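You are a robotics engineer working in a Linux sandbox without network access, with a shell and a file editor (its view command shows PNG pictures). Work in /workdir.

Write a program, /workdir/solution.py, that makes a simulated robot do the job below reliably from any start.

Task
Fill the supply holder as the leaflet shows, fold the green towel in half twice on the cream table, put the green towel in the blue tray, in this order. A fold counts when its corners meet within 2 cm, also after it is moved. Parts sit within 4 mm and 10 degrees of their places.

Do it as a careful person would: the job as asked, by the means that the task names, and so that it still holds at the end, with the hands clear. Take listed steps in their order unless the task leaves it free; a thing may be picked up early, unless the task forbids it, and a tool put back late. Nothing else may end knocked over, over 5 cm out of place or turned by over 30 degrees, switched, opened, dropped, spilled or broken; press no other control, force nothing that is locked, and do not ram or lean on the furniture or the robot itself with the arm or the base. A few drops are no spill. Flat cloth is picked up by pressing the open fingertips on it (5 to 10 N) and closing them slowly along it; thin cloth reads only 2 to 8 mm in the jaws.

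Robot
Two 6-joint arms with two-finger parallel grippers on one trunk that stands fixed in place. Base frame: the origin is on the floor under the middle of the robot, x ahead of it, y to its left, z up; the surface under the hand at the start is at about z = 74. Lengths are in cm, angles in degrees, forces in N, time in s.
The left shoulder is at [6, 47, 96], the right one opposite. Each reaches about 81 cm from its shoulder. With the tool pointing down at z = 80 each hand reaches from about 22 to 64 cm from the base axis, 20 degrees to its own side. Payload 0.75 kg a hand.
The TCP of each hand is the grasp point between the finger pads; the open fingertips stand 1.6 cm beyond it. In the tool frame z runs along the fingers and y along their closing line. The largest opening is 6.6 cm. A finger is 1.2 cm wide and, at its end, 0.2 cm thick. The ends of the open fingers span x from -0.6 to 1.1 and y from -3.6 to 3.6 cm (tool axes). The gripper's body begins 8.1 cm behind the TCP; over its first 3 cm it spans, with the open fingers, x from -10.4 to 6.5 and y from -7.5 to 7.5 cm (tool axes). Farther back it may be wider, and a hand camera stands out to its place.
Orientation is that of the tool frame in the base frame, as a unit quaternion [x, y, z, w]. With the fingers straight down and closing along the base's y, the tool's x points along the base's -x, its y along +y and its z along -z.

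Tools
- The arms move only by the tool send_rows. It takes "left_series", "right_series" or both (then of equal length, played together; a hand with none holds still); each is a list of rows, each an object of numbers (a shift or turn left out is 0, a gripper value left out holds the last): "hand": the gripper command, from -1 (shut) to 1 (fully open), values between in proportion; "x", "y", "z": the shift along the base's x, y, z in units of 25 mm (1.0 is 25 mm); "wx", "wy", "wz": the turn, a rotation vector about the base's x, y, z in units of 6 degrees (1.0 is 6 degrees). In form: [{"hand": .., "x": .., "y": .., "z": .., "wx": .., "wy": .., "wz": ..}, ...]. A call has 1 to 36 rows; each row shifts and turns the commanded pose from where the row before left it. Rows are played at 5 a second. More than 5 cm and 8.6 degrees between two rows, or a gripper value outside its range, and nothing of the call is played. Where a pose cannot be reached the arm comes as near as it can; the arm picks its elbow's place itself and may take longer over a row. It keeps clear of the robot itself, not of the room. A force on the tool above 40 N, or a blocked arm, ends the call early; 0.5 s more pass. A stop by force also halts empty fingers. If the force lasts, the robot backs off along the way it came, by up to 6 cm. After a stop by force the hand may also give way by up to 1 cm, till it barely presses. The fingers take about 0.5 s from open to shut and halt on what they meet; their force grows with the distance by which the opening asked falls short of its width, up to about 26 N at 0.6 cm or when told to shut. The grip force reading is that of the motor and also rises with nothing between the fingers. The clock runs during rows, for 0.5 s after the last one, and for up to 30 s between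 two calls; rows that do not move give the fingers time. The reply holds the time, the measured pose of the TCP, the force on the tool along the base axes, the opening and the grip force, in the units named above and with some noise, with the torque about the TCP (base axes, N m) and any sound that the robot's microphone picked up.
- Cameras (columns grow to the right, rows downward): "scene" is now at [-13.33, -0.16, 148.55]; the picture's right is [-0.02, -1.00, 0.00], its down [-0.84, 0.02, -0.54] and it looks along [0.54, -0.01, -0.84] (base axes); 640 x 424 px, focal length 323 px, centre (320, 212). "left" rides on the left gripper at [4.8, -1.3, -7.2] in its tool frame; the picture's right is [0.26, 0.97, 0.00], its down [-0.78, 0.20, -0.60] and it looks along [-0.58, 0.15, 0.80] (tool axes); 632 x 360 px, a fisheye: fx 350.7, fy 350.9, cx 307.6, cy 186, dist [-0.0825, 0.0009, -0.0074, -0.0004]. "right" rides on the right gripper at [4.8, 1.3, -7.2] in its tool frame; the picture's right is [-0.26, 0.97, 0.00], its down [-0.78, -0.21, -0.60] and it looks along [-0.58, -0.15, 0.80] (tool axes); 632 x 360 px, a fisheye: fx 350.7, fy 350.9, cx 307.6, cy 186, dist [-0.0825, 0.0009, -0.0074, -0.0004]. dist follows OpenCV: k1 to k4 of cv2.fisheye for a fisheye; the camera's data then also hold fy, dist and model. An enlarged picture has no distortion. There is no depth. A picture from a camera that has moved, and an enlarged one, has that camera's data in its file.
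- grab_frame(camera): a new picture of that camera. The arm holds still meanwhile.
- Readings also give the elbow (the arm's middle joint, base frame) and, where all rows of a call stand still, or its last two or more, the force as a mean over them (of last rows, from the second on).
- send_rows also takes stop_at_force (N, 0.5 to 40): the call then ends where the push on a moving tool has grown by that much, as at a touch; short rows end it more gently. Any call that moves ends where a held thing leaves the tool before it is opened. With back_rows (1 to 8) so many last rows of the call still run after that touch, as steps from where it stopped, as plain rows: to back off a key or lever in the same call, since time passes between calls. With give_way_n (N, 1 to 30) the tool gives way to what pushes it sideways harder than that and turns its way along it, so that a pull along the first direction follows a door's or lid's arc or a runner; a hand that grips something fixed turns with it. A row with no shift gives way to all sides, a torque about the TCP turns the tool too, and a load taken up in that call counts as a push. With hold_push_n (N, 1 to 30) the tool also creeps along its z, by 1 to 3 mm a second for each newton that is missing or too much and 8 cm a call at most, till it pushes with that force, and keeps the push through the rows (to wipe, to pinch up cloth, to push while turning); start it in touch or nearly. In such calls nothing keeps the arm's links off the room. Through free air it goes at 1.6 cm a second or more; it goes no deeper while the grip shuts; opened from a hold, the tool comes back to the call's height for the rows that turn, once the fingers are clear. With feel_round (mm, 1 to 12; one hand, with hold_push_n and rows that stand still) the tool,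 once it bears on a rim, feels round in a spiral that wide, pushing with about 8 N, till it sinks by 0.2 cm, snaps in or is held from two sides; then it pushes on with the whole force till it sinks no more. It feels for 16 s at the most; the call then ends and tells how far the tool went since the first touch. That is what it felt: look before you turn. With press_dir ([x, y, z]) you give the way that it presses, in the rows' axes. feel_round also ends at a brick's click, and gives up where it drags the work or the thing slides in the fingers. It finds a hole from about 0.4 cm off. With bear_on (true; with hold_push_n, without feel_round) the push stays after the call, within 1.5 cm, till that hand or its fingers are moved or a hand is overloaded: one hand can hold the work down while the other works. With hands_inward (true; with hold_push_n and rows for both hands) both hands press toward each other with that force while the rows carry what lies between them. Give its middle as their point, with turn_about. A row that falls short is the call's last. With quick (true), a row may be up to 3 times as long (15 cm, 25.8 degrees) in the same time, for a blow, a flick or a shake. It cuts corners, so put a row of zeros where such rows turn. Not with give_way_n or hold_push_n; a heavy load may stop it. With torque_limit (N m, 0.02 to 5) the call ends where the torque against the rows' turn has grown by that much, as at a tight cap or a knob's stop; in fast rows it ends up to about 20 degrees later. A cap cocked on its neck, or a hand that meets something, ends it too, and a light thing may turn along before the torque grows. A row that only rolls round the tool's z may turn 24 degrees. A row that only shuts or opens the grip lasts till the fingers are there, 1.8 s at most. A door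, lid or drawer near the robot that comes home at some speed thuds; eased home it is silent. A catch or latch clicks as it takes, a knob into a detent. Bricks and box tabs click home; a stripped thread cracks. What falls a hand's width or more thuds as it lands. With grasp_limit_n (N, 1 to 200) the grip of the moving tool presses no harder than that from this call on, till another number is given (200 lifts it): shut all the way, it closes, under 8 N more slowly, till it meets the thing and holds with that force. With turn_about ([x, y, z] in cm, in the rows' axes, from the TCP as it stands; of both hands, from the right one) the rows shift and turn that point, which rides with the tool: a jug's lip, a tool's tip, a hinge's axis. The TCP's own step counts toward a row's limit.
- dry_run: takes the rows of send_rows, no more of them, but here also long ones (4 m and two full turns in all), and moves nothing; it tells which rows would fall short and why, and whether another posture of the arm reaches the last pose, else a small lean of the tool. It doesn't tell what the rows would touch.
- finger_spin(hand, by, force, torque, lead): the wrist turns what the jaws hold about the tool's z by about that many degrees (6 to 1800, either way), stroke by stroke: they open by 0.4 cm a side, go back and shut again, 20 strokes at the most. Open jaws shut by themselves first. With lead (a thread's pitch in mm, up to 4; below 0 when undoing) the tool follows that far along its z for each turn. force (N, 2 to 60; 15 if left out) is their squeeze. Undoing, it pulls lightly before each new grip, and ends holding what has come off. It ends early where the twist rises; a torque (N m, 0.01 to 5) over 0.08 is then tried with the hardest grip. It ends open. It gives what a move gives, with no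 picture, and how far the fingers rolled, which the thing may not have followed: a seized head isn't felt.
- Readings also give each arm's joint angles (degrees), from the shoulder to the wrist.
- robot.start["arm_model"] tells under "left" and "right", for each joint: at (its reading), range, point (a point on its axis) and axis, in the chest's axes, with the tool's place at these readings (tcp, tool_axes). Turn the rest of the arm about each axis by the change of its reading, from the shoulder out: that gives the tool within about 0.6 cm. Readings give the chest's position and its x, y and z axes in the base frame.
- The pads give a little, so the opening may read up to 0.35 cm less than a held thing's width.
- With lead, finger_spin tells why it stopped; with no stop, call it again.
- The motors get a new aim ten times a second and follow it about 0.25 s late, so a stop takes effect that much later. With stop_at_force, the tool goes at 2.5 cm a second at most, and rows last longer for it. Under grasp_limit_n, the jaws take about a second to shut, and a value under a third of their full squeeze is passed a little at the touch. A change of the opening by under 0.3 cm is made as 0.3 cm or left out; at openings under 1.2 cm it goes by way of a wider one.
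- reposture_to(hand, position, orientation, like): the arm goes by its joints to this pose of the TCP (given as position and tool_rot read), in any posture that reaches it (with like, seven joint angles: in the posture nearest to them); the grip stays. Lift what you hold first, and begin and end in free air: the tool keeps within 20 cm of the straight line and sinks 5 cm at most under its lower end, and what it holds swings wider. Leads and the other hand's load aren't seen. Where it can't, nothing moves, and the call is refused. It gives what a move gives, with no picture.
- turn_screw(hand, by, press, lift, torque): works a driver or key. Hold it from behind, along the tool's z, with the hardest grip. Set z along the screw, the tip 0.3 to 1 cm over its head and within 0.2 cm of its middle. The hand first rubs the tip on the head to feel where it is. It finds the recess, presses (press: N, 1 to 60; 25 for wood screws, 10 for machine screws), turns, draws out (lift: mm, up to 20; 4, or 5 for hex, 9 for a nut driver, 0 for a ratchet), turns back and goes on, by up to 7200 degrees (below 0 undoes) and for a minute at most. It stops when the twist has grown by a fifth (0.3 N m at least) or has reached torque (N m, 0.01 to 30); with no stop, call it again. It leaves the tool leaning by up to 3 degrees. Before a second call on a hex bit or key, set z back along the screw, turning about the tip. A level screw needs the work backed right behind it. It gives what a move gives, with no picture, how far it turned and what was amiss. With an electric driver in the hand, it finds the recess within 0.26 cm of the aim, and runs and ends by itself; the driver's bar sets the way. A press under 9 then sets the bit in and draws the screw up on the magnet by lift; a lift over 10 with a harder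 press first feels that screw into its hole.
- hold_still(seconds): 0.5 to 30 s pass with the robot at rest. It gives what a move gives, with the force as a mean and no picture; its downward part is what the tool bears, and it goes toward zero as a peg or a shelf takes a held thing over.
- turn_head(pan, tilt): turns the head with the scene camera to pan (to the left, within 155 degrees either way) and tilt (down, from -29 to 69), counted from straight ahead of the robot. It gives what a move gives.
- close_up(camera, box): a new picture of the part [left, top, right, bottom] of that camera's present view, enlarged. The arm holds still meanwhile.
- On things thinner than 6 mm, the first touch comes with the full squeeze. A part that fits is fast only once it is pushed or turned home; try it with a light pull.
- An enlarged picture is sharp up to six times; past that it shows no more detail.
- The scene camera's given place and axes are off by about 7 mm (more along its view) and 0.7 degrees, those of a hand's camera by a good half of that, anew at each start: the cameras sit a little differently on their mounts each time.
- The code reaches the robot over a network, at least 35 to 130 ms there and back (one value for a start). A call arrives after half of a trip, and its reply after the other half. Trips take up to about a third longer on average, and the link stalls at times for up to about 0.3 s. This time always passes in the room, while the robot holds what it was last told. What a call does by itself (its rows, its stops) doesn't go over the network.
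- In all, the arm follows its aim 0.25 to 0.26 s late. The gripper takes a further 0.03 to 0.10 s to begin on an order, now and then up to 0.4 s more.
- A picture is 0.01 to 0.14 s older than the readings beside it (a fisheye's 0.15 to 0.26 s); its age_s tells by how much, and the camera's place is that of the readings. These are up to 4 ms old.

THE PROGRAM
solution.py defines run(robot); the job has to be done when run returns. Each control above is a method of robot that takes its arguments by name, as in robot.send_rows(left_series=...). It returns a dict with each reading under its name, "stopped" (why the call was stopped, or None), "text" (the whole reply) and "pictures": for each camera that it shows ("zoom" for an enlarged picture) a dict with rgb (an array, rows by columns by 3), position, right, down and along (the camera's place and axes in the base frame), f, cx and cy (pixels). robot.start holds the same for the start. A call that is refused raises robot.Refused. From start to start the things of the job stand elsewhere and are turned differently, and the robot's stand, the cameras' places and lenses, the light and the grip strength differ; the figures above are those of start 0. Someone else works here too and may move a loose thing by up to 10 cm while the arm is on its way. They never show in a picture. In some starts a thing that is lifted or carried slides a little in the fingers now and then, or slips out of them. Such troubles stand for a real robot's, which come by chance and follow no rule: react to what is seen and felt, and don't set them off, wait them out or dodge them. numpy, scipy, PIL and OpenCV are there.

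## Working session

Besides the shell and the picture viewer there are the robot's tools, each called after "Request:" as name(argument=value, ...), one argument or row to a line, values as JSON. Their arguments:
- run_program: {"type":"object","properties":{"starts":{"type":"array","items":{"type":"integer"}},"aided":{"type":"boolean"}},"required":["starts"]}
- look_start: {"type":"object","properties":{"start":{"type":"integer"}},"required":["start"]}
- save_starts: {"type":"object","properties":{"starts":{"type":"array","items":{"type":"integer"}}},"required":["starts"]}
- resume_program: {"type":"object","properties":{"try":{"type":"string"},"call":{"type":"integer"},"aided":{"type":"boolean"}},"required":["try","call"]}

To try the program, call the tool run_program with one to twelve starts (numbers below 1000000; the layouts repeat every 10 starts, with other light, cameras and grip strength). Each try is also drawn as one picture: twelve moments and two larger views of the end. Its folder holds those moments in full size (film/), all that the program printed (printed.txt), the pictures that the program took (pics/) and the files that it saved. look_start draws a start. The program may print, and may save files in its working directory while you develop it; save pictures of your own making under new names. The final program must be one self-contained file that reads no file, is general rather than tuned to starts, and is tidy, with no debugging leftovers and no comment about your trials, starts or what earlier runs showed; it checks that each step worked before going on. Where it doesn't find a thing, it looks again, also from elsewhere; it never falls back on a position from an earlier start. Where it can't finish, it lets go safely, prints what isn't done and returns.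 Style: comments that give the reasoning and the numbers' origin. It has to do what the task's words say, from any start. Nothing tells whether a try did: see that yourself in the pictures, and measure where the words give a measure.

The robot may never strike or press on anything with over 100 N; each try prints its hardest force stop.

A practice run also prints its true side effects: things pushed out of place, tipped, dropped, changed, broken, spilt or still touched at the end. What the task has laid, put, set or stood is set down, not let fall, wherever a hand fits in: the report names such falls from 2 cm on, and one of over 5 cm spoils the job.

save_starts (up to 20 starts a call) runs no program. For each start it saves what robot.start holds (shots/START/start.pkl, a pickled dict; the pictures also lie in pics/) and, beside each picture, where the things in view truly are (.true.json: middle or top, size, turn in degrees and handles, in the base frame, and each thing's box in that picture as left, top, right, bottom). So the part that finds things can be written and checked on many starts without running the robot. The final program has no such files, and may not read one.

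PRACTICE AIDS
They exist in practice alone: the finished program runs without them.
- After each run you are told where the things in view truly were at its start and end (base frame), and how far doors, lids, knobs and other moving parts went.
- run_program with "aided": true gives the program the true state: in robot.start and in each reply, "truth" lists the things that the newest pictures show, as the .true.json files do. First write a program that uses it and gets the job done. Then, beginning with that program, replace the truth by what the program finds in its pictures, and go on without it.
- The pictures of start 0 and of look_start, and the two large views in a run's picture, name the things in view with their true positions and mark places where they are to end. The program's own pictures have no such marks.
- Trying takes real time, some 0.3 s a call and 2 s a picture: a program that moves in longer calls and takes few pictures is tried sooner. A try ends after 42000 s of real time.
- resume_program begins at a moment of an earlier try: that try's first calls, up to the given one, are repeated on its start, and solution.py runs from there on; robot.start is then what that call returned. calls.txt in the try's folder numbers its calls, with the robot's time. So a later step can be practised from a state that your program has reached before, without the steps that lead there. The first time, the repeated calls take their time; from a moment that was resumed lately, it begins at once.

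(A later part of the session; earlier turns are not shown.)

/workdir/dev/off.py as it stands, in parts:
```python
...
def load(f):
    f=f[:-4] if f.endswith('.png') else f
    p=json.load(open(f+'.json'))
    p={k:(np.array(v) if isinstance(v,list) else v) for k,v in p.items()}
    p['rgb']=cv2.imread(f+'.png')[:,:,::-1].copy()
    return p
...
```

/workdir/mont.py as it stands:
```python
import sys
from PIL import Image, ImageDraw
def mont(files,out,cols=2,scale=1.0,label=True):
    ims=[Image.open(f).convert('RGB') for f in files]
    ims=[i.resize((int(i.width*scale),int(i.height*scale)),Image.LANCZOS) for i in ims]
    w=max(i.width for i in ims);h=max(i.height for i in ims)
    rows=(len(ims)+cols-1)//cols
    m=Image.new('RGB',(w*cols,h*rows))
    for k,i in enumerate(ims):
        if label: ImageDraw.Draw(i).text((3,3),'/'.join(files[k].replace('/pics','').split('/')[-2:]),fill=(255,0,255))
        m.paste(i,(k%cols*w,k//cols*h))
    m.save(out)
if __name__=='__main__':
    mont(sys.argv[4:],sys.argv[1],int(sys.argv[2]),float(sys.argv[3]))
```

```bash
cd /workdir; cat src/50_fill.py; cat dev/devlib.py; cat build.sh dev/mock.py
```

```text
# ---------------------------------------------------------------- filling the holder

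PAD = np.array([0.12, 0.0, 0.7])   # the middle of the finger pads, tool axes
GRIP = 20                          # N: holds the parts against the push into their seats and spares the bottle


class Filler:
    """Puts the parts into the holder with the left hand."""

    def __init__(self, rig, holder, leaflet, seats):
        self.rig, self.arm, self.holder, self.leaflet, self.seats = rig, rig.left, holder, leaflet, seats
        self.parts = {}      # by name, where last seen
        self.seated = set()

    def seat(self, part):
        """Where the part's foot belongs."""
        return self.holder.world([*self.seats[part.name][:2], Holder.FLOOR])

    def others(self, part):
        return [p for name, p in self.parts.items() if name != part.name]

    def survey(self):
        """Find the parts on the table, with the hands parked."""
        view = self.rig.zoom(self.holder.pos + block([-26, -16, 0], [16, 24, 6]))
        feet = area(self.holder.pos, 28, TABLE)
        feet = feet[view.inside(view.project(feet))]
        for part in PARTS:
            if part.name not in self.seated:
                found = locate(view, part, feet)
                log(part.name,found and found.pos) #DEV
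                if found:
                    self.parts[part.name] = found
                else:
                    self.parts.pop(part.name, None)

    def calibrate(self):
        """Learn the left arm's error: roughly from the towel's checks, then from the holder itself."""
        self.survey()
        first_sighting(self.arm, look_for(self.rig, find_towel, "the towel"))
        self.arm.go((self.holder.world([0, 0, 12]), tool(0, 10)))
        if not sight_thing(self.arm, self.arm.look(), self.holder, 1.4, list(self.parts.values())):
            raise Setback("the left hand's camera does not recognise the holder")

    @staticmethod
    def grip_height(part):
        """Of the pads over the part's foot: the fingertips have to stay above the rail when it is in a pocket."""
        return 1.9 if part.name.endswith("spool") else 2.7

    @staticmethod
    def opening(part):
        return min(2 * part.radius + 2.0, 6.5)

    def grasp_pose(self, part, foot, axes):
        return foot + UP * self.grip_height(part) - axes @ PAD, axes

    @staticmethod
    def clearance(pose, points, obstacles):
        return min(thing.distance(pose[0] + points @ pose[1].T).min() for thing in obstacles)

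    def plans(self, part):
        """Tool axes for picking the part up and for setting it down, the roomiest pairs first.

        Both have the same lean, so that the part stays upright; a lean also gives reach.
        """
        obstacles, found = self.others(part) + [self.holder, self.leaflet], []
        front = heading(self.holder.axes[:, 0])
        for lean in (10, 15, 20, 25, 0):
            choices = []
            for foot, opening, yaws in ((part.pos, self.opening(part), range(-100, 101, 10)),
                                        (self.seat(part), 2 * part.radius + 0.9, range(-40, 41, 10))):
                poses = {yaw: self.grasp_pose(part, foot, tool(front + yaw, lean)) for yaw in yaws}
                choices.append([(min(self.clearance(pose, hand_points(opening), obstacles), 1.0) - 0.004 * abs(yaw), pose[1])
                                for yaw, pose in poses.items() if self.arm.reaches(pose[0] + UP * 5, pose[1])])
            found += [(min(a, b) + 0.3 * (a + b) - 0.01 * abs(lean - 10), pick, place)
                      for (a, pick), (b, place) in itertools.product(*choices)]
        found.sort(key=lambda plan: -plan[0])
        log('plans',[(round(s,2),rotvec(a@DOWN.T).round(),rotvec(b@DOWN.T).round()) for s,a,b in found[:1]]) #DEV
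        return [plan[1:] for plan in found]

    def travel(self, pos, axes, held=None, opening=None):
        """Up, across and down, no higher than is needed to clear the things on the way by 1.5 cm."""
        now, now_axes = self.arm.pose()
        points, obstacles = hand_points(opening or self.arm.width), list(self.parts.values())
        if held:
            points = np.vstack([points, held.world(ring([0, 0, 0], held.radius, 1.0)[:, :3]), held.pos])
            obstacles = self.others(held)
        turn, shares = rotvec(axes @ now_axes.T), np.linspace(0, 1, int(norm(pos - now)) + 4)
        way = np.vstack([at(now + t * (pos - now), 0) + points @ (rot(t * turn) @ now_axes).T for t in shares])
        height = min(now[2], pos[2])
        while min(thing.distance(way + UP * height).min() for thing in obstacles + [self.holder]) < 1.5:
            height += 0.5
        stopped = self.arm.go((at(now, max(height, now[2])), now_axes), (at(pos, max(height, pos[2])), axes), (pos, axes),
                              speed=17, opening=opening)
        log(' travel',round(height-TABLE,1),self.arm.pose()[0]-pos,stopped) #DEV
        self.check_grip(held)
        if norm(self.arm.pose()[0] - pos) > 2:   # the high corner of the way was just out of reach
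            self.arm.go((pos, axes), speed=10)

    def check_grip(self, held):
        if held and abs(self.arm.width - 2 * held.radius) > 0.8:
            raise Setback(f"the {held.name} is not in the fingers")

    def sight_held(self, view, held):
        """The held part in tool axes, from a hand picture; None if it doesn't show where it should."""
        part = held.posed(view.tcp + view.tool @ held.pos, view.tool @ held.axes)
        mask = finger_mask(self.arm, view, 5)
        pivot = part.world([0, 0, self.grip_height(part)])
        change, share = align(view, part, [3, 3, 0, 0.3, 0.3, 0.3], (20, 14, 9, 6, 4, 3, 2), pivot, others=[self.holder], mask=mask)
        part = part.moved(change, pivot)
        log(' held',change,round(share,2),part.axes[:,2]) #DEV
        return part.posed(view.tool.T @ (part.pos - view.tcp), view.tool.T @ part.axes)

    def in_room(self, held):
        tcp, axes = self.arm.pose()
        return held.posed(tcp + axes @ held.pos, axes @ held.axes)

    def hover(self, part):
        """Get the open hand over the part, following it if it has been moved. Returns it as seen from there
        and the tool axes for picking it up and for setting it down."""
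        for _ in range(3):
            pick, place = self.plans(part)[0]
            above = at(self.grasp_pose(part, part.pos, pick)[0], TABLE + part.height + 3.5)
            self.travel(above, pick, opening=self.opening(part))
            view = self.arm.look()
            mask = finger_mask(self.arm, view)
            seen = locate(view, part, area(part.pos, 11, TABLE), self.others(part) + [self.holder], mask, lift=0.4)
            log(' seen',seen and seen.pos-part.pos) #DEV
            keep(view,[seen or part],[],mask) #DEV
            if seen is None:
                break
            if norm(seen.pos - part.pos) < 1.5:
                return seen, pick, place
            part = self.parts[part.name] = seen.levelled()
        raise Setback(f"the {part.name} is no longer where it was")

    def pick(self, part):
        """Take the part up; returns it in tool axes, and the tool axes for setting it down."""
        arm = self.arm
        seen, pick, place = self.hover(part)
        pos, _ = self.grasp_pose(part, seen.pos, pick)
        arm.go((at(pos, arm.pose()[0][2] - 1), pick), (pos + UP, pick), speed=10)
        arm.go((pos, pick), speed=5)
        miss = pos - arm.pose()[0]
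        log(' at',miss) #DEV
        if norm(miss[:2]) > 0.2:
            arm.nudge(PAD, miss)
        tcp, axes = arm.pose()
        arm.grip(0, rows=5, grasp_limit_n=GRIP)
        log(' grip',arm.width,arm.pose()[0]-pos) #DEV
        held = seen.posed(axes.T @ (seen.pos - tcp) * [1, 0, 1], axes.T)
        self.check_grip(held)
        return held, place

    def sight(self, held):
        view = self.arm.look()
        held = self.sight_held(view, held)
        sight_thing(self.arm, view, self.holder, 0.6, self.others(held) + [self.in_room(held)])
        log(' foot',self.in_room(held).pos-self.seat(held),'true',tfoot(self.rig,held)) #DEV
        return held

    def lower(self, held, rim):
        """Steer the part down into its seat in small steps, till it bears on something.

        The seats leave 0.17 cm of room a side. The arm is soft, so the push is gentle as long as the command
        is no more than 0.6 cm ahead of the part; on the rim, it then drops in as soon as it is steered right.
        """
        seat, ahead, stalls = self.seat(held), 0.0, 0
        for _ in range(22):
            miss = self.in_room(held).pos - seat
            over, off = miss[2] - rim, norm(miss[:2])
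            if over > 0.7:
                down = over - 0.4
            elif over > -0.3:
                down = 0.3 if off < 0.12 + 0.3 * max(over, 0) or over < 0.1 else 0.0
            else:
                down = np.clip(miss[2] + 0.2, 0.3, 0.6)
            down = min(down, max(0.6 - ahead, 0) if over < 0.15 else 9)
            stalls += ahead > 0.45
            log('   step',miss,round(down,2),round(ahead,2),self.arm.reading('force')) #DEV
            if miss[2] < 0.1 or stalls > (0 if miss[2] < 0.4 else 4):
                return
            self.arm.nudge(held.pos, -miss * (0.8 if off > 0.06 else 0), down)
            self.check_grip(held)
            sunk = miss[2] - (self.in_room(held).pos - seat)[2]
            ahead = max(ahead + down - sunk, 0) if over - sunk < 0.15 else 0.0

    def place(self, held, axes):
        arm, seat = self.arm, self.seat(held)
        rim = (Holder.PEG_TOP if held.name.endswith("spool") else Holder.RAIL_TOP) - Holder.FLOOR
        self.travel(seat + UP * (rim + 1.7) - axes @ held.pos, axes, held)
        held = self.sight(held)
        for _ in range(5):
            part = self.in_room(held)
            if norm((part.pos - seat)[:2]) > 0.8 or part.axes[2, 2] < 0.997 or part.pos[2] < seat[2] + rim + 0.3:
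                tcp, now = arm.pose()
                axes = rot(np.degrees(np.cross(part.axes[:, 2], UP))) @ now
                pos = seat + UP * (rim + 1.0) - axes @ held.pos
                arm.go((at(tcp, pos[2] + 0.8), now), (pos + 0.8 * UP, axes), (pos, axes), speed=6)
                held = self.sight(held)
            self.lower(held, rim)
            held = self.sight(held)
            if self.in_room(held).pos[2] < seat[2] + 0.4:
                break
            log(' RETRY') #DEV
        arm.grip(2 * held.radius + 0.9, rows=3)
        tcp, now = arm.pose()
        arm.go((tcp + UP * (held.height - self.grip_height(held) + 2.5), now), speed=10)
        self.parts[held.name] = held.posed(seat, np.eye(3))
        self.seated.add(held.name)

    def fetch(self, part, fresh):
        if next(fresh, True):
            self.survey()
        if part.name not in self.parts:
            raise Setback(f"cannot find the {part.name}")
        self.place(*self.pick(self.parts[part.name]))

    def fill(self):
        for part in PARTS:
            log('==',part.name) #DEV
            persist(self.rig, self.fetch, part, iter([False]), tries=4)
        self.rig.withdraw()
        view = self.rig.zoom(self.holder.world(block([-2, -12, 0], [14, 12, 8])))
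        for part in PARTS:
            seen = locate(view, part, area(self.seat(part), 2, self.seat(part)[2]), self.others(part) + [self.holder])
            log('CHECK',part.name,seen and seen.pos-self.seat(part),tfoot(self.rig,part)) #DEV

# ---- dev helpers
import pickle as _pickle
LOG=open('log.txt','w')
np.set_printoptions(precision=2,suppress=True,linewidth=200)
import time as _time
_T0=_time.time()
def log(*a): print(f'[{_time.time()-_T0:.0f}]',*a,file=LOG,flush=True)
def truth(rig,name):
    for t in rig.state.get('truth',[]):
        if t['name']==name: return t
def st(arm):
    p,R=arm.pose()
    return f"{arm.side} t={arm.rig.state['t']} p={p} w={rotvec(R@DOWN.T)} F={arm.reading('force')} width={arm.width} gf={arm.reading('gripper_force')}"
def fold_err(rig):
    t=truth(rig,'green towel');c=np.array(t['own_corners']);return f"L {c[3]-c[0]} R {c[2]-c[1]} open {t['lies_open']} top {t['top_z']}"
def tipof(a):
    p,R=a.pose(); return p+TIP*R[:,2]
_K=[0]
def keep(view,things,others=(),mask=None):
    im=view.rgb.copy()
    if mask is not None: im[mask>0]=im[mask>0]//2+np.uint8([40,0,0])
    for t in things:
        for a in seen_edges(view,t,others,mask)[1]: cv2.circle(im,(int(a[0]*16),int(a[1]*16)),11,(0,255,255),-1,cv2.LINE_AA,4)
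    _K[0]+=1; cv2.imwrite(f'k{_K[0]:03d}.jpg',im[:,:,::-1])
def tpart(rig,name):
    t=next((t for t in rig.state.get('truth',[]) if all(w in t['name'] for w in name.split())),None)
    return t and (t['centre'],t['tilt'])
def tfoot(rig,part):
    t=next((t for t in rig.state.get('truth',[]) if all(w in t['name'] for w in part.name.split())),None)
    return t and (np.array(t['centre'])-[0,0,part.height/2+74.8],t['tilt'])

def cs(rig,shot=None):
    if shot is not None: rig.zoom(shot+block([-17,-22,0],[17,22,5]))
    t=truth(rig,'green towel')
    if not t: return 'no truth'
    c=np.array(t['own_corners']);return f"{(c[0]).round(1).tolist()}+{(c[1:]-c[0]).round(1).tolist()} max {norm(c[:,None]-c[None]).max():.1f} top {t['top_z']}"
def keept(t):
    im=t.plan.draw(t.view,t.view.rgb)[90:-90,90:-90].copy()
    for a in t.plan.index(t.outline[::3])-90: im[int(np.clip(a[1],0,im.shape[0]-1)),int(np.clip(a[0],0,im.shape[1]-1))]=(255,0,0)
    _K[0]+=1; cv2.imwrite(f'k{_K[0]:03d}.jpg',np.rot90(im.transpose(1,0,2),2)[:,:,::-1])

def snap(rig,name,p,r=12):
    v=rig.zoom(p+block([-r,-r,0],[r,r,3])); _K[0]+=1; cv2.imwrite(f'k{_K[0]:03d}.jpg',v.rgb[:,:,::-1]); log('SNAP',name,_K[0],cs(rig),round(rig.right.width,2),tipof(rig.right))
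def savecal(rig,**k):
    _pickle.dump(dict(k,arms=[{n:getattr(a,n,None) for n in ('sightings','weights','mount','model')} for a in (rig.left,rig.right)],err=rig.scene_error,frame={n:(v if n!='rgb' else None) for n,v in rig.frame.__dict__.items()}),open('cal.pkl','wb'))
def loadcal(robot):
    import base64
    c=_pickle.loads(base64.b64decode(CAL)); st0=dict(robot.start); st0['arm_model']={s:d['model'] for s,d in zip(('left','right'),c['arms'])}
    class R: start=st0
    rig=Rig(R); rig.robot=robot
    for a,d in zip((rig.left,rig.right),c['arms']): a.__dict__.update(d)
    rig.scene_error=c['err']; rig.frame=View.__new__(View); rig.frame.__dict__.update(c['frame'])
    return rig,c
def corners(rig):
    t=truth(rig,'green towel'); return np.array(t['own_corners']) if t else np.zeros((4,3))
SKIP_FILL=False
def shot(arm,name):
    v=arm.view(arm.rig.call("grab_frame",camera=arm.side)["pictures"][arm.side]); _K[0]+=1
    im=v.rgb[:,:,::-1].copy(); cv2.putText(im,f'{name} {arm.width:.2f}',(200,20),0,.6,(255,0,255),2); cv2.imwrite(f'k{_K[0]:03d}.jpg',im); log('SHOT',name,_K[0],arm.width,tipof(arm),cs(arm.rig))
def saveview(a,name):
    v=a.view(a.rig.call('grab_frame',camera=a.side)['pictures'][a.side]); _pickle.dump({k:x for k,x in v.__dict__.items() if k!='maps'},open(f'{name}_{a.side}.pkl','wb'))
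def draw(robot,**k):
    rng=np.random.default_rng(int(abs(robot.start['left_position'][0]*1e4+robot.start['pictures']['scene']['rgb'].sum())))
    return {n:v[rng.integers(len(v))] for n,v in k.items()}
def pat(rig,spots,z=1.0):
    arm=rig.right; pack=look_for(rig,find_towel,'towel'); c=pack.corners
    for a,b in spots:
        p=c[1]+a*AHEAD+b*unit(c[0]-c[1]); R=tool(90)
        arm.go(tips(p,9,R),tips(p,4,R),speed=17,opening=0.3); arm.go(tips(p,z,R),speed=5); log('  pat',tipof(arm),arm.reading('force')); arm.go(tips(p,7,R),speed=12)
    rig.park(); snap(rig,'PATTED',pack.middle)
def after(*a): pass
def cloth_only():
    global SKIP_FILL; SKIP_FILL=True
    def cal(s):
        first_sighting(s.arm,look_for(s.rig,find_towel,'towel')); s.rig.park()
    Filler.calibrate=cal
def rel(rig):
    t=truth(rig,'blue tray'); c=corners(rig)
    return (c[0]-t['centre'])[:2] if t else None

REC=[]
def record(arm,name,**k):
    v=arm.view(arm.rig.call("grab_frame",camera=arm.side)["pictures"][arm.side])
    REC.append(dict(k,name=name,P=dict(P),width=arm.width,corners=corners(arm.rig),view={n:x for n,x in v.__dict__.items() if n!='maps'}))
    _pickle.dump(REC,open('rec.pkl','wb')); log('REC',name,len(REC)-1,arm.width,cs(arm.rig))
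def before(self): pass
#!/bin/bash
# build.sh final | [CAL=file.pkl] build.sh [extra dev files...]: concatenates the sources into solution.py
cd /workdir
if [ "$1" = final ]; then cat src/*.py | python3 -c "
import sys
ded=None
for l in sys.stdin:
    ind=len(l)-len(l.lstrip())
    if l.rstrip().endswith('#DEV'):
        if l.split('#DEV')[0].rstrip().endswith(':'): ded=ind
        continue
    if ded is not None and l.strip() and ind>ded: l=l[4:]
    else: ded=None
    sys.stdout.write(l)" > solution.py
else cat src/*.py dev/devlib.py "$@" > solution.py; fi
if [ -n "$CAL" ]; then echo "CAL='$(base64 -w0 $CAL)'" >> solution.py; fi
python3 -c "import ast;ast.parse(open('solution.py').read())"
"""Smoke test of solution.py's cloth steps with a kinematic dummy robot (no physics)."""
import pickle,os,copy,sys,numpy as np
from scipy.spatial.transform import Rotation as Ro
src=open('/workdir/solution.py').read(); start=pickle.load(open('/workdir/shots/1/start.pkl','rb'))
os.makedirs('/tmp/mock',exist_ok=True); os.chdir('/tmp/mock')
G={'__name__':'sol'}; exec(compile(src,'solution.py','exec'),G)
class Robot:
    class Refused(Exception): pass
    def __init__(s):
        s.start=start; s.st={k:copy.deepcopy(v) for k,v in start.items() if k!='pictures'}; s.n=0
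        s.st['truth']=[dict(name='green towel',own_corners=np.zeros((4,3)).tolist(),top_z=75,lies_open=1),dict(name='blue tray',centre=[45,-33,75])]
    def reply(s,**k): s.n+=1; return dict(s.st,stopped=None,text='',**k)
    def send_rows(s,left_series=None,right_series=None,**o):
        for side,rows in (('left',left_series),('right',right_series)):
            if rows is None: continue
            assert 1<=len(rows)<=36,len(rows)
            for r in rows:
                d=np.array([r.get(k,0) for k in 'xyz'])*2.5; w=np.array([r.get(k,0) for k in('wx','wy','wz')])*6
                assert np.isfinite(d).all() and np.linalg.norm(d)<=5 and np.linalg.norm(w)<=8.6,(d,w)
                s.st[side+'_position']=(s.st[side+'_position']+d).tolist()
                s.st[side+'_tool_rot']=(Ro.from_rotvec(np.radians(w))*Ro.from_quat(s.st[side+'_tool_rot'])).as_quat().tolist()
                if 'hand' in r: assert -1<=r['hand']<=1; s.st[side+'_grip_width']=max(0.6,(r['hand']+1)*3.3)
        return s.reply()
    def dry_run(s,**k): return s.reply()
    def hold_still(s,**k): return s.reply()
    def turn_head(s,**k): return s.reply()
    def grab_frame(s,camera): return s.reply(pictures={camera:start['pictures'][camera]})
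    def close_up(s,camera,box): return s.reply(pictures={'zoom':start['pictures'][camera]})
real=G['Folder'].find
G['Folder'].find=lambda self,size,what,*a,**k: G['look_for'](self.rig,G['find_towel'],'towel')
G['sight_towel']=G['sight_thing']=lambda *a,**k: True
G['first_sighting']=G['check_unmoved']=lambda *a,**k: None
G['Arm'].rows=lambda self,steps:[G['row'](s) for s in steps]
G['Folder'].check_stowed=lambda s: None
def survey(rig):
    rig.aim_head(0,55); ov=rig.zoom(G['OVERVIEW']); tray=G['look_for'](rig,G['find_tray'],'tray')
    class F:
        def __init__(s): s.arm,s.rig=rig.left,rig
        def calibrate(s): pass
        def fill(s): pass
    return F(),G['Folder'](rig,30,tray)
G['survey']=survey
r=Robot(); G['run'](r); print('mock ok, calls',r.n)
```

```bash
cd /workdir; cat dev/t_f2.py; python3 dev/t_f2.py 073 074 075; cat runs/074_start306/log.txt | cut -c1-220
```

```text
import glob,re,sys
for n in sys.argv[1:]:
  for d in sorted(glob.glob(f'runs/{n}_*')):
    try: L=open(d+'/log.txt').read().split('\n')
    except: continue
    g=lambda p:next((l for l in L if p in l),'')
    var=re.findall(r"'(d2|pin2|wind2)': ([\d.]+)",g('VAR'))
    s1=re.search(r'\+(\[\[.*\]\])',g('SEEN folded once')); c=eval(s1.group(1)) if s1 else None
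    lv=re.sub(r'.*level ','',g('SW level')); en=re.sub(r'.*end ','',g('SW end'))
    dr=re.sub(r'.*dragged ','',g('dragged')); dr=re.sub(r' max.*','',dr).replace(' ','')
    s2=re.search(r'\+(\[\[.*\]\]) max (\S+) top (\S+)',g('SEEN folded twice'))
    t=re.search(r'F (\S+) (\S+) T (\S+)',lv); w=re.search(r'w (\S+)',en); tl=re.search(r'tilt (\S+)',lv)
    print(d[5:8],d[-3:],' '.join(v for _,v in var),'dx',c and round(c[1][0]-c[0][0],1),'tilt',tl and tl.group(1),'FT',t and t.groups()[1:],'w',w and w.group(1),dr[:62],'|',s2 and ' '.join(s2.groups()).replace(', ',','))
073 230  dx 0.6 tilt 1.8 FT ('18.1', '0.46') w 0.68 0[31.2,1.6,74.2]+[[1.5,-29.2,19.0],[4.6,-32.7,14.9],[0.3,-1.3, | [[-0.4,-1.7,0.3],[0.1,-1.7,1.0],[0.1,-1.4,-0.1]] 2.0 76.3
073 232  dx 0.2 tilt 1.6 FT ('15.9', '-0.09') w 0.28 0[31.6,-0.1,74.2]+[[1.6,-31.8,17.8],[4.4,-34.1,14.9],[0.0,-1.2 | [[-0.3,-1.0,0.3],[-0.6,-1.3,1.4],[-0.1,-1.2,-0.1]] 2.0 78.5
073 233  dx 0.4 tilt 1.9 FT ('18.8', '0.4') w 0.28 0[31.0,0.5,74.2]+[[1.8,-28.9,19.2],[4.5,-32.7,14.8],[0.6,-1.2, | [[0.4,-1.2,0.2],[0.8,-1.5,1.3],[0.5,-1.3,-0.1]] 2.1 76.4
073 235  dx 1.1 tilt 1.6 FT ('20.6', '0.4') w 0.48 0[28.7,-0.9,74.3]+[[5.1,-30.9,18.6],[7.0,-31.4,14.8],[0.9,-0.7 | [[0.9,0.9,0.1],[2.4,2.2,0.7],[0.9,-0.8,-0.1]] 3.4 79.2
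073 237  dx 0.2 tilt 1.6 FT ('14.4', '-0.1') w 0.27 0[36.4,-0.3,74.2]+[[2.5,-31.8,17.7],[3.8,-32.5,15.0],[0.2,-1.0 | [[-0.1,-1.1,0.3],[0.1,-1.3,1.0],[0.1,-1.1,-0.1]] 1.6 76.9
073 238  dx 0.7 tilt 1.3 FT ('16.2', '-0.09') w 0.33 0[31.3,1.2,74.2]+[[2.9,-32.2,17.4],[4.9,-32.1,15.4],[0.6,-1.1, | [[0.3,-1.3,0.2],[0.9,-1.3,0.8],[0.6,-1.1,-0.1]] 1.8 76.3
073 244  dx 0.8 tilt 1.9 FT ('15.4', '0.09') w 0.28 0[30.3,-0.3,74.2]+[[3.6,-32.6,17.1],[5.4,-32.4,15.2],[0.4,-1.2 | [[0.7,-0.9,0.3],[1.3,-0.7,1.1],[0.5,-1.2,-0.1]] 1.8 76.2
073 246  dx 1.1 tilt 1.6 FT ('20.2', '-0.06') w 0.62 0[30.0,0.9,74.2]+[[1.9,-32.3,17.3],[4.9,-32.4,15.0],[0.5,-1.2, | [[1.1,-0.8,0.3],[1.8,-0.9,1.1],[0.5,-1.2,-0.1]] 2.3 76.1
074 300  dx 0.5 tilt 1.9 FT ('17.8', '0.49') w 0.27 0[31.1,-0.2,74.2]+[[3.5,-32.1,17.4],[5.4,-32.1,15.5],[0.4,-1.2 | [[-0.3,-0.5,0.1],[0.2,-0.9,1.2],[0.5,-1.2,-0.2]] 1.5 76.2
074 301  dx 0.5 tilt 1.6 FT ('15.8', '0.03') w 0.66 0[31.3,1.1,74.2]+[[3.1,-32.3,17.2],[4.7,-32.2,15.3],[0.4,-1.2, | [[-0.3,-0.9,0.2],[0.1,-1.1,1.0],[0.3,-1.3,-0.2]] 1.5 76.3
074 302  dx 0.3 tilt 1.6 FT ('17.2', '0.19') w 0.62 0[32.7,0.0,74.2]+[[2.7,-33.3,16.3],[4.2,-34.2,14.8],[0.3,-1.2, | [[-0.6,-0.9,0.2],[-0.4,-1.3,1.0],[0.2,-1.3,-0.2]] 1.7 76.2
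074 303  dx 0.7 tilt 1.8 FT ('16.1', '-0.06') w 0.3 0[31.6,0.5,74.2]+[[3.4,-32.3,17.2],[5.6,-32.3,15.3],[0.5,-1.2, | [[-0.5,-1.5,0.3],[-0.1,-1.5,1.1],[0.5,-1.3,-0.1]] 1.9 76.6
074 304  dx 0.5 tilt 1.8 FT ('17.0', '-0.3') w 0.66 0[30.0,1.5,74.2]+[[2.8,-31.8,17.8],[4.6,-31.9,15.8],[0.5,-1.3, | [[-0.4,-0.8,0.2],[0.1,-1.0,1.2],[0.6,-1.2,-0.2]] 1.6 76.2
074 305  dx 0.6 tilt 1.5 FT ('15.7', '-0.03') w 0.68 0[31.6,0.7,74.1]+[[2.8,-32.4,17.2],[4.5,-32.3,15.5],[0.2,-1.3, | [[-0.1,-0.5,0.3],[0.4,-0.9,1.3],[0.1,-1.3,-0.1]] 1.6 76.1
074 306  dx 0.6 tilt 1.8 FT ('16.4', '-0.22') w 0.66 0[31.9,0.6,74.2]+[[2.5,-32.1,17.6],[4.3,-32.1,15.4],[0.3,-1.2, | [[0.1,-0.8,0.3],[0.5,-1.1,1.3],[0.3,-1.2,-0.1]] 1.8 76.3
074 307  dx 0.4 tilt 1.5 FT ('16.0', '0.14') w 0.28 0[36.0,1.1,74.2]+[[3.4,-33.2,16.6],[5.1,-33.4,14.4],[0.1,-1.2, | [[0.0,-1.2,0.2],[0.1,-1.2,0.8],[0.1,-1.2,-0.1]] 1.4 78.6
075 310  dx 0.6 tilt 1.8 FT ('16.2', '-0.03') w 0.29 0[30.7,0.5,74.2]+[[2.7,-32.2,17.3],[4.6,-32.2,15.4],[0.3,-1.2, | [[0.5,0.0,0.2],[1.0,-0.4,1.3],[0.3,-1.3,-0.1]] 1.8 76.1
075 311  dx 0.5 tilt 1.6 FT ('15.7', '-0.3') w 0.73 0[31.4,-0.1,74.3]+[[3.7,-30.9,18.1],[5.3,-30.9,15.2],[1.2,-0.3 | [[-0.1,0.0,0.2],[0.1,-0.8,1.0],[1.2,-0.3,-0.2]] 1.7 76.9
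075 313  dx 0.8 tilt 1.9 FT ('15.5', '0.33') w 0.35 0[28.8,-1.2,74.2]+[[5.0,-30.5,17.7],[7.1,-30.7,15.4],[1.5,-0.6 | [[0.0,-0.4,0.1],[1.5,-1.1,1.0],[1.5,-0.6,-0.1]] 2.1 76.8
075 314  dx 1.2 tilt 1.6 FT ('17.4', '-0.11') w 0.61 0[31.0,1.8,74.2]+[[3.2,-32.3,17.3],[5.3,-32.1,15.2],[0.4,-1.3, | [[-0.1,-0.6,0.2],[1.1,-0.8,1.1],[0.3,-1.3,-0.2]] 1.7 76.2
075 315  dx 0.7 tilt 1.8 FT ('16.8', '0.53') w 0.76 0[30.5,-0.1,74.2]+[[2.9,-32.3,17.3],[4.6,-32.3,15.4],[0.4,-1.4 | [[-0.1,-1.1,0.3],[0.4,-1.3,1.1],[0.4,-1.4,-0.1]] 1.7 76.3
075 317  dx 0.3 tilt 1.7 FT ('15.6', '0.34') w 0.3 0[36.4,-0.8,74.3]+[[3.3,-32.8,16.5],[5.4,-33.0,14.2],[0.2,-0.8 | [[0.5,-0.8,0.2],[0.4,-1.1,1.0],[0.1,-0.9,-0.1]] 1.5 76.2
075 318  dx 0.5 tilt 1.7 FT ('17.3', '0.17') w 0.3 0[31.8,-0.2,74.2]+[[2.7,-32.9,16.9],[4.2,-32.8,15.1],[0.5,-1.1 | [[0.2,-0.3,0.2],[0.6,-0.5,1.1],[0.5,-1.1,-0.2]] 1.4 76.3
075 319  dx 0.9 tilt 1.7 FT ('16.8', '0.46') w 0.29 0[28.7,-0.7,74.3]+[[5.6,-28.4,20.7],[5.7,-30.8,14.8],[1.1,-0.8 | [[2.2,1.2,0.0],[2.5,-0.8,2.8],[1.1,-0.8,-0.2]] 3.8 79.1
[37] mount left 1 None
[43] mount left 2 [ 0.08 -0.02  0.42]
[49]   new towel 0.0
[53] sight left 0.99 [ 0.73  0.3  -2.11 -0.9  -0.01  0.3 ]
[71] SEEN flat [28.71 40.28] [ 29.5  22.4  28.6 -17.7  56.4 -19.3  56.9  20.7] [30.1, 22.7, 74.1]+[[-0.8, -40.1, 0.0], [26.9, -41.7, 0.0], [27.7, -1.6, 0.0]] max 49.6 top 74.2
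[84] mount right 1 None
[91] mount right 2 [ 0.64 -0.01 -0.15]
[95]   new towel 0.0
[98] sight right 0.99 [ 1.8   2.07 -0.08 -1.14 -0.41  0.25]
[111]   new towel 0.0
[112] sight right 0.99 [ 0.03  0.02  0.03  0.1  -0.17 -0.03]
[121]   new towel 0.0
[122] sight right 0.99 [ 0.1  -0.09 -0.22 -0.12 -0.13  0.03]
[139]   new towel 0.0
[139] sight left 0.98 [ 0.31 -0.21 -0.1   0.3   0.35 -0.08]
[145]   new towel 0.0
[146] sight right 0.98 [ 0.61  0.42 -0.07  0.32 -0.37  0.03]
[188]   level [(array([43.33, 18.32, 74.3 ]), array([ -0.03,  -0.55, -91.25]), [-2.1, 3.2, 16.2], [0.23, 0.22, -0.08]), (array([ 42.72, -15.36,  74.35]), array([ 0.24, -0.51, 88.99]), [-3.7, -3.6, 15.4], [-0.06, 0.11, 0.
[287]   shut [(array([43.54, 18.11, 74.31]), 0.48, array([ -0.16,  -0.8 , -91.08])), (array([ 42.87, -15.01,  74.38]), 0.38, array([-0.03, -1.  , 88.91]))]
[288] PINCH [ 2.4 -2.1  2.9 -2. ]
[344]   carried [(array([-0.15, -0.22, -0.54]), 0.21), (array([-0.02,  0.01, -0.8 ]), 0.21)] None
[360]   carried [(array([-0.14, -0.07, -0.15]), 0.21), (array([-0.12,  0.09, -0.03]), 0.21)] None
[392] SEEN folded once [15.41 40.1 ] [ 32.9  22.1  33.6 -19.3  47.7 -19.1  47.3  20.9] [33.7, 22.5, 74.2]+[[-0.2, -40.1, 0.0], [0.4, -41.4, -0.1], [0.2, -1.3, -0.1]] max 41.4 top 75.6
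[403]   new towel 0.0
[431]   level [(array([ 39.32, -16.5 ,  74.33]), array([ 1.85, -0.45,  0.1 ]), [-3.5, -3.2, 16.4], [0.22, 0.2, 0.05])]
[431]   SW level w 5.98 tilt 1.8 in 5.58 out -0.4 F 3.2 16.4 T -0.22
[434] REC level 0 5.98 [33.7, 22.5, 74.2]+[[0.0, -39.9, 0.0], [0.6, -41.3, -0.1], [0.2, -1.3, -0.1]] max 41.3 top 75.6
[465]   shut [(array([ 40.08, -13.49,  74.37]), 0.66, array([ 9.84, -1.19, -0.57]))]
[465]   SW end w 0.66 tilt 9.8 in 5.92 out 5.27 F 1.4 15.2 T 0.04
[466] REC shut 1 0.66 [33.4, 22.0, 74.1]+[[2.0, -36.7, 3.7], [4.1, -38.6, 0.3], [0.2, -1.4, 0.0]] max 38.8 top 77.8
[489]   carried [(array([-0.36,  0.39, -0.69]), 0.26)] None
[490] SNAP HUNG 3 [31.9, 0.6, 74.2]+[[2.5, -32.1, 17.5], [4.3, -32.1, 15.4], [0.3, -1.2, -0.1]] max 36.6 top 93.2 0.26 [ 38.83 -28.62  90.31]
[492] dragged 0 [31.9, 0.6, 74.2]+[[2.5, -32.1, 17.6], [4.3, -32.1, 15.4], [0.3, -1.2, -0.1]] max 36.7 top 93.2
[492]   seen [ 31.32   0.2   31.62 -18.2   46.62 -20.    45.62  -0.6 ]
[492]   turn -2.0 end [37.43 -0.31 74.  ]
[524]   carried [(array([ 0.18, -0.47, -0.13]), 0.26)] None
[535]   carried [(array([-0.15, -0.03,  0.03]), 0.26)] None
[554] REC pinned 2 0.26 [31.9, 0.3, 74.2]+[[0.5, -2.5, 3.3], [1.7, -6.9, 0.5], [0.3, -1.1, -0.1]] max 7.1 top 77.6
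[554]    tip [37.23 -4.4  74.6 ] [-0.6, -0.6, 9.7]
[576] REC opened 3 6.46 [32.2, -0.5, 74.2]+[[0.3, -0.8, 0.2], [1.0, -1.3, 1.9], [0.3, -1.3, -0.1]] max 2.5 top 76.3
[576]    tip [37.79 -2.17 74.71] [-4.8, -7.6, 8.1] None
[590]   before pat [32.75 -3.05 74.1 ] [32.2, -0.5, 74.2]+[[0.1, -0.9, 0.3], [0.7, -1.3, 1.7], [0.3, -1.2, -0.1]] max 2.3 top 76.3
[616]    pat [0.02 0.13 0.63] [-3.5, -6.2, 8.4]
[618] REC pat 4 0.0 [32.3, -0.3, 74.1]+[[0.1, -0.9, 0.1], [0.6, -1.0, 0.2], [0.3, -1.3, -0.1]] max 1.3 top 76.3
[635] SEEN folded twice [15.1  20.25] [ 31.5  -1.   31.2 -21.8  46.4 -20.6  46.   -1.6] [32.2, -0.5, 74.2]+[[0.1, -0.8, 0.3], [0.5, -1.1, 1.3], [0.3, -1.2, -0.1]] max 1.8 top 76.3
[649]   new tray 0.0
[649]  thing Tray [-0.14  0.04 -0.09  0.04  0.32 -0.08] 0.58 120
[657]   new tray 0.0
[657]  thing Tray [-0.3  -0.19 -0.11  0.18  0.22 -0.06] 0.67 111
[668] SEEN folded twice [15.1  20.25] [ 31.5  -1.   31.2 -21.8  46.4 -20.6  46.   -1.6] [32.2, -0.5, 74.2]+[[0.1, -0.8, 0.3], [0.5, -1.1, 1.3], [0.3, -1.2, -0.1]] max 1.8 top 76.3
[677]   new towel 0.0
[706]   level [(array([33.93, -3.49, 74.5 ]), array([-3.46, -0.42, -0.24]), [-0.7, -2.9, 16.3], [0.01, 0.27, 0.03])]
[706]   SW level w 6.46 tilt 3.5 in 5.72 out -0.73 F -2.9 16.3 T 0.01
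[708] REC level 5 6.46 [32.3, -0.3, 74.2]+[[0.1, -0.9, 0.3], [0.5, -1.2, 1.6], [0.3, -1.2, -0.1]] max 2.1 top 76.3
[747]   shut [(array([33.73, -6.56, 74.64]), 0.78, array([-7.62, -1.63,  0.47]))]
[747]   SW end w 0.78 tilt 7.6 in 5.94 out 5.17 F 7.9 16.3 T -0.04
[750] REC shut 6 0.78 [32.2, -5.5, 75.2]+[[0.2, 0.6, 3.4], [0.0, -0.7, 3.6], [0.4, -0.3, -1.1]] max 4.7 top 78.9
[775]   carried [(array([ 0.07, -1.61, -2.14]), 0.48)] None
[785]   carried [(array([0.21, 0.1 , 0.11]), 0.48)] None
[787] REC hung 7 0.48 [32.3, -10.6, 97.0]+[[0.2, 0.2, 3.3], [0.1, -0.9, 3.3], [0.4, -0.1, -1.2]] max 4.6 top 100.3
[834]   carried [(array([-0.01, -0.  ,  0.67]), 0.48)] None
[866]   carried [(array([-0.08, -0.08,  0.22]), 0.48)] None
[877]   carried [(array([ 0.05, -0.02,  0.05]), 0.48)] None
[901] REC pinned 8 0.46 [30.7, -39.5, 75.9]+[[-0.2, 0.2, 3.3], [0.9, 0.2, 3.3], [0.2, 0.2, -1.2]] max 4.6 top 79.2
[901]    tip [ 30.35 -37.94  75.1 ] [-4.7, -2.1, 11.2]
[929] REC opened 9 6.37 [32.6, -40.3, 74.5]+[[0.3, 0.0, 0.5], [0.1, 0.5, 1.1], [1.4, 0.6, 0.0]] max 1.7 top 77.2
[929]    tip [ 33.33 -37.87  75.1 ] [-4.8, -0.9, 8.0] None
[949] SNAP END 9 [32.0, -40.2, 74.5]+[[0.3, 0.0, 0.2], [0.2, 0.4, 0.5], [1.5, 0.4, 0.0]] max 1.6 top 77.2 6.4 [ 25.57 -49.88 106.64]
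[953] STOWED 1.0 [21.44 15.24]
```

```bash
cd /workdir; python3 mont.py /tmp/h.jpg 4 0.6 runs/075_start310/k003.jpg runs/075_start314/k003.jpg runs/075_start315/k003.jpg runs/075_start317/k003.jpg runs/075_start311/k003.jpg runs/075_start313/k003.jpg runs/075_start319/k003.jpg runs/073_start235/k003.jpg; cat dev/recm.py; grep -h "shut 1\|SW end\|SW level" runs/075_start31{0,1,3,4,9}/log.txt | cut -c1-170 | awk 'NR%5<4'
```

```text
import pickle,sys,cv2,numpy as np,glob
# recm.py out "run glob" i,j,k  -> montage of recorded hand views, one run per row
out,pat,idx=sys.argv[1],sys.argv[2],[int(i) for i in sys.argv[3].split(',')]
sc=float(sys.argv[4]) if len(sys.argv)>4 else .75
rows=[]
for d in sorted(glob.glob(pat)):
    R=pickle.load(open(d+'/rec.pkl','rb')); ims=[]
    for i in idx:
        im=np.zeros((360,532,3),np.uint8)
        if i<len(R):
            r=R[i]; im=r['view']['rgb'][:,50:582,::-1].copy(); cv2.putText(im,f"{d[-3:]} {r['name']} {r['width']:.2f}",(120,20),0,.7,(255,0,255),2)
        ims.append(cv2.resize(im,None,fx=sc,fy=sc,interpolation=cv2.INTER_AREA))
    rows.append(np.hstack(ims))
cv2.imwrite(out,np.vstack(rows))
[404]   SW level w 5.92 tilt 1.8 in 5.47 out -0.44 F 3.0 16.2 T -0.03
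[438]   SW end w 0.29 tilt 9.7 in 5.81 out 5.52 F 2.3 16.4 T -0.01
[439] REC shut 1 0.29 [32.8, 22.2, 74.1]+[[1.3, -37.5, 3.3], [3.8, -38.8, 0.0], [0.2, -1.5, 0.0]] max 39.0 top 77.4
[772]   SW end w 0.8 tilt 7.4 in 5.9 out 5.1 F 9.2 17.0 T -0.04
[391]   SW level w 6.02 tilt 1.6 in 5.54 out -0.48 F 3.1 15.7 T -0.3
[422]   SW end w 0.73 tilt 9.4 in 6.07 out 5.35 F 3.4 17.5 T 0.1
[424] REC shut 1 0.73 [34.0, 21.7, 74.1]+[[2.7, -37.5, 3.1], [4.0, -38.6, 1.6], [0.2, -1.3, 0.0]] max 38.8 top 77.4
[739]   SW end w 0.77 tilt 7.9 in 6.03 out 5.27 F 7.6 16.7 T 0.02
[424]   SW level w 6.03 tilt 1.9 in 5.61 out -0.41 F 4.0 15.5 T 0.33
[461]   SW end w 0.35 tilt 9.6 in 6.16 out 5.81 F 2.8 15.7 T -0.02
[463] REC shut 1 0.35 [32.0, 21.7, 74.3]+[[4.1, -36.8, 2.9], [5.4, -37.7, -0.2], [1.3, -0.9, -0.2]] max 38.1 top 77.6
[794]   SW end w 0.7 tilt 8.0 in 6.08 out 5.39 F 8.0 15.3 T -0.05
[384]   SW level w 5.99 tilt 1.6 in 5.45 out -0.54 F 2.1 17.4 T -0.11
[424]   SW end w 0.61 tilt 9.6 in 5.98 out 5.38 F 3.8 17.8 T 0.04
[426] REC shut 1 0.61 [32.3, 22.0, 74.1]+[[1.7, -36.7, 3.6], [4.6, -38.7, 0.1], [0.2, -1.4, 0.0]] max 39.0 top 77.7
[759]   SW end w 1.3 tilt 8.3 in 6.44 out 5.16 F 8.3 17.9 T -0.12
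[424]   SW level w 6.03 tilt 1.7 in 5.74 out -0.29 F 1.4 16.8 T 0.46
[465]   SW end w 0.29 tilt 10.1 in 6.16 out 5.88 F 6.0 17.2 T -0.07
[468] REC shut 1 0.29 [33.7, 22.2, 74.2]+[[2.6, -37.0, 4.6], [3.9, -38.0, -0.1], [0.5, -1.3, -0.1]] max 38.2 top 78.8
[837]   SW end w 0.86 tilt 8.4 in 6.4 out 5.55 F 7.2 17.5 T -0.1
```

View /tmp/h.jpg

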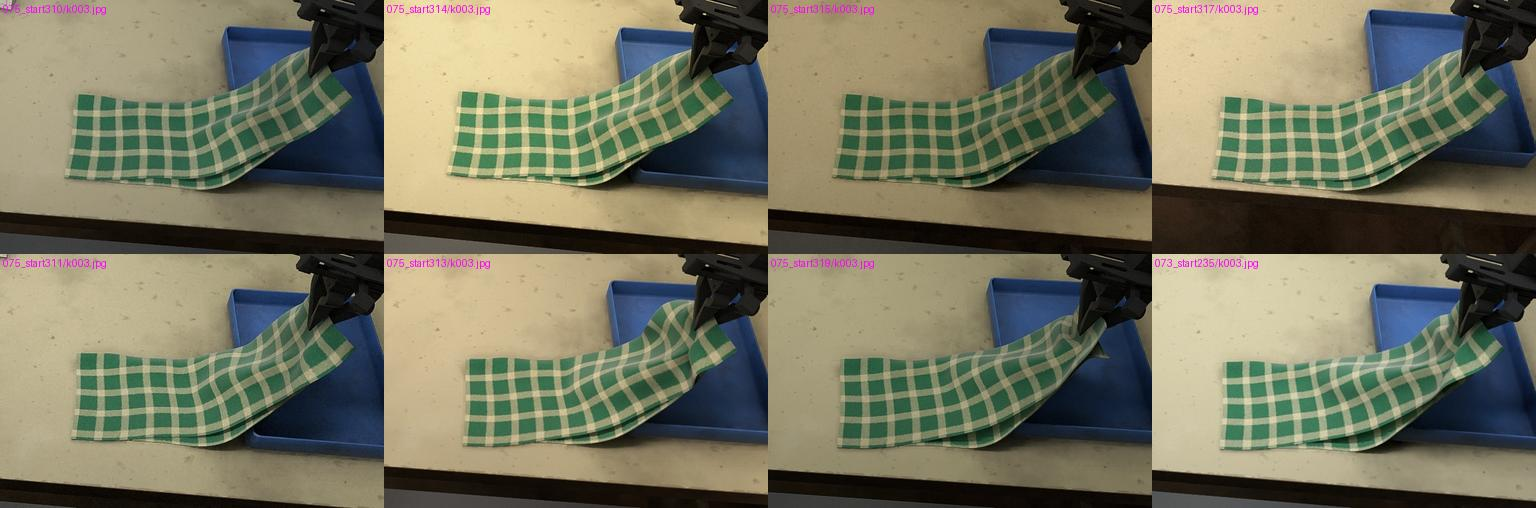

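```bash
cd /workdir; python3 - <<'E'
import pickle,cv2,numpy as np,glob
ims=[]
for d in ['075_start310','075_start314','075_start315','075_start317','075_start318','074_start306','075_start311','075_start313','075_start319','073_start235','074_start307','073_start232']:
    R=pickle.load(open(f'runs/{d}/rec.pkl','rb')); r=R[1]
    im=r['view']['rgb'][:,50:582,::-1].copy(); cv2.putText(im,f"{d[-3:]} {r['name']} {r['width']:.2f}",(120,20),0,.7,(255,0,255),2)
    ims.append(im)
cv2.imwrite('/tmp/h.jpg',np.vstack([np.hstack(ims[i:i+3]) for i in range(0,12,3)]))
E
```

```text
(no output)
```

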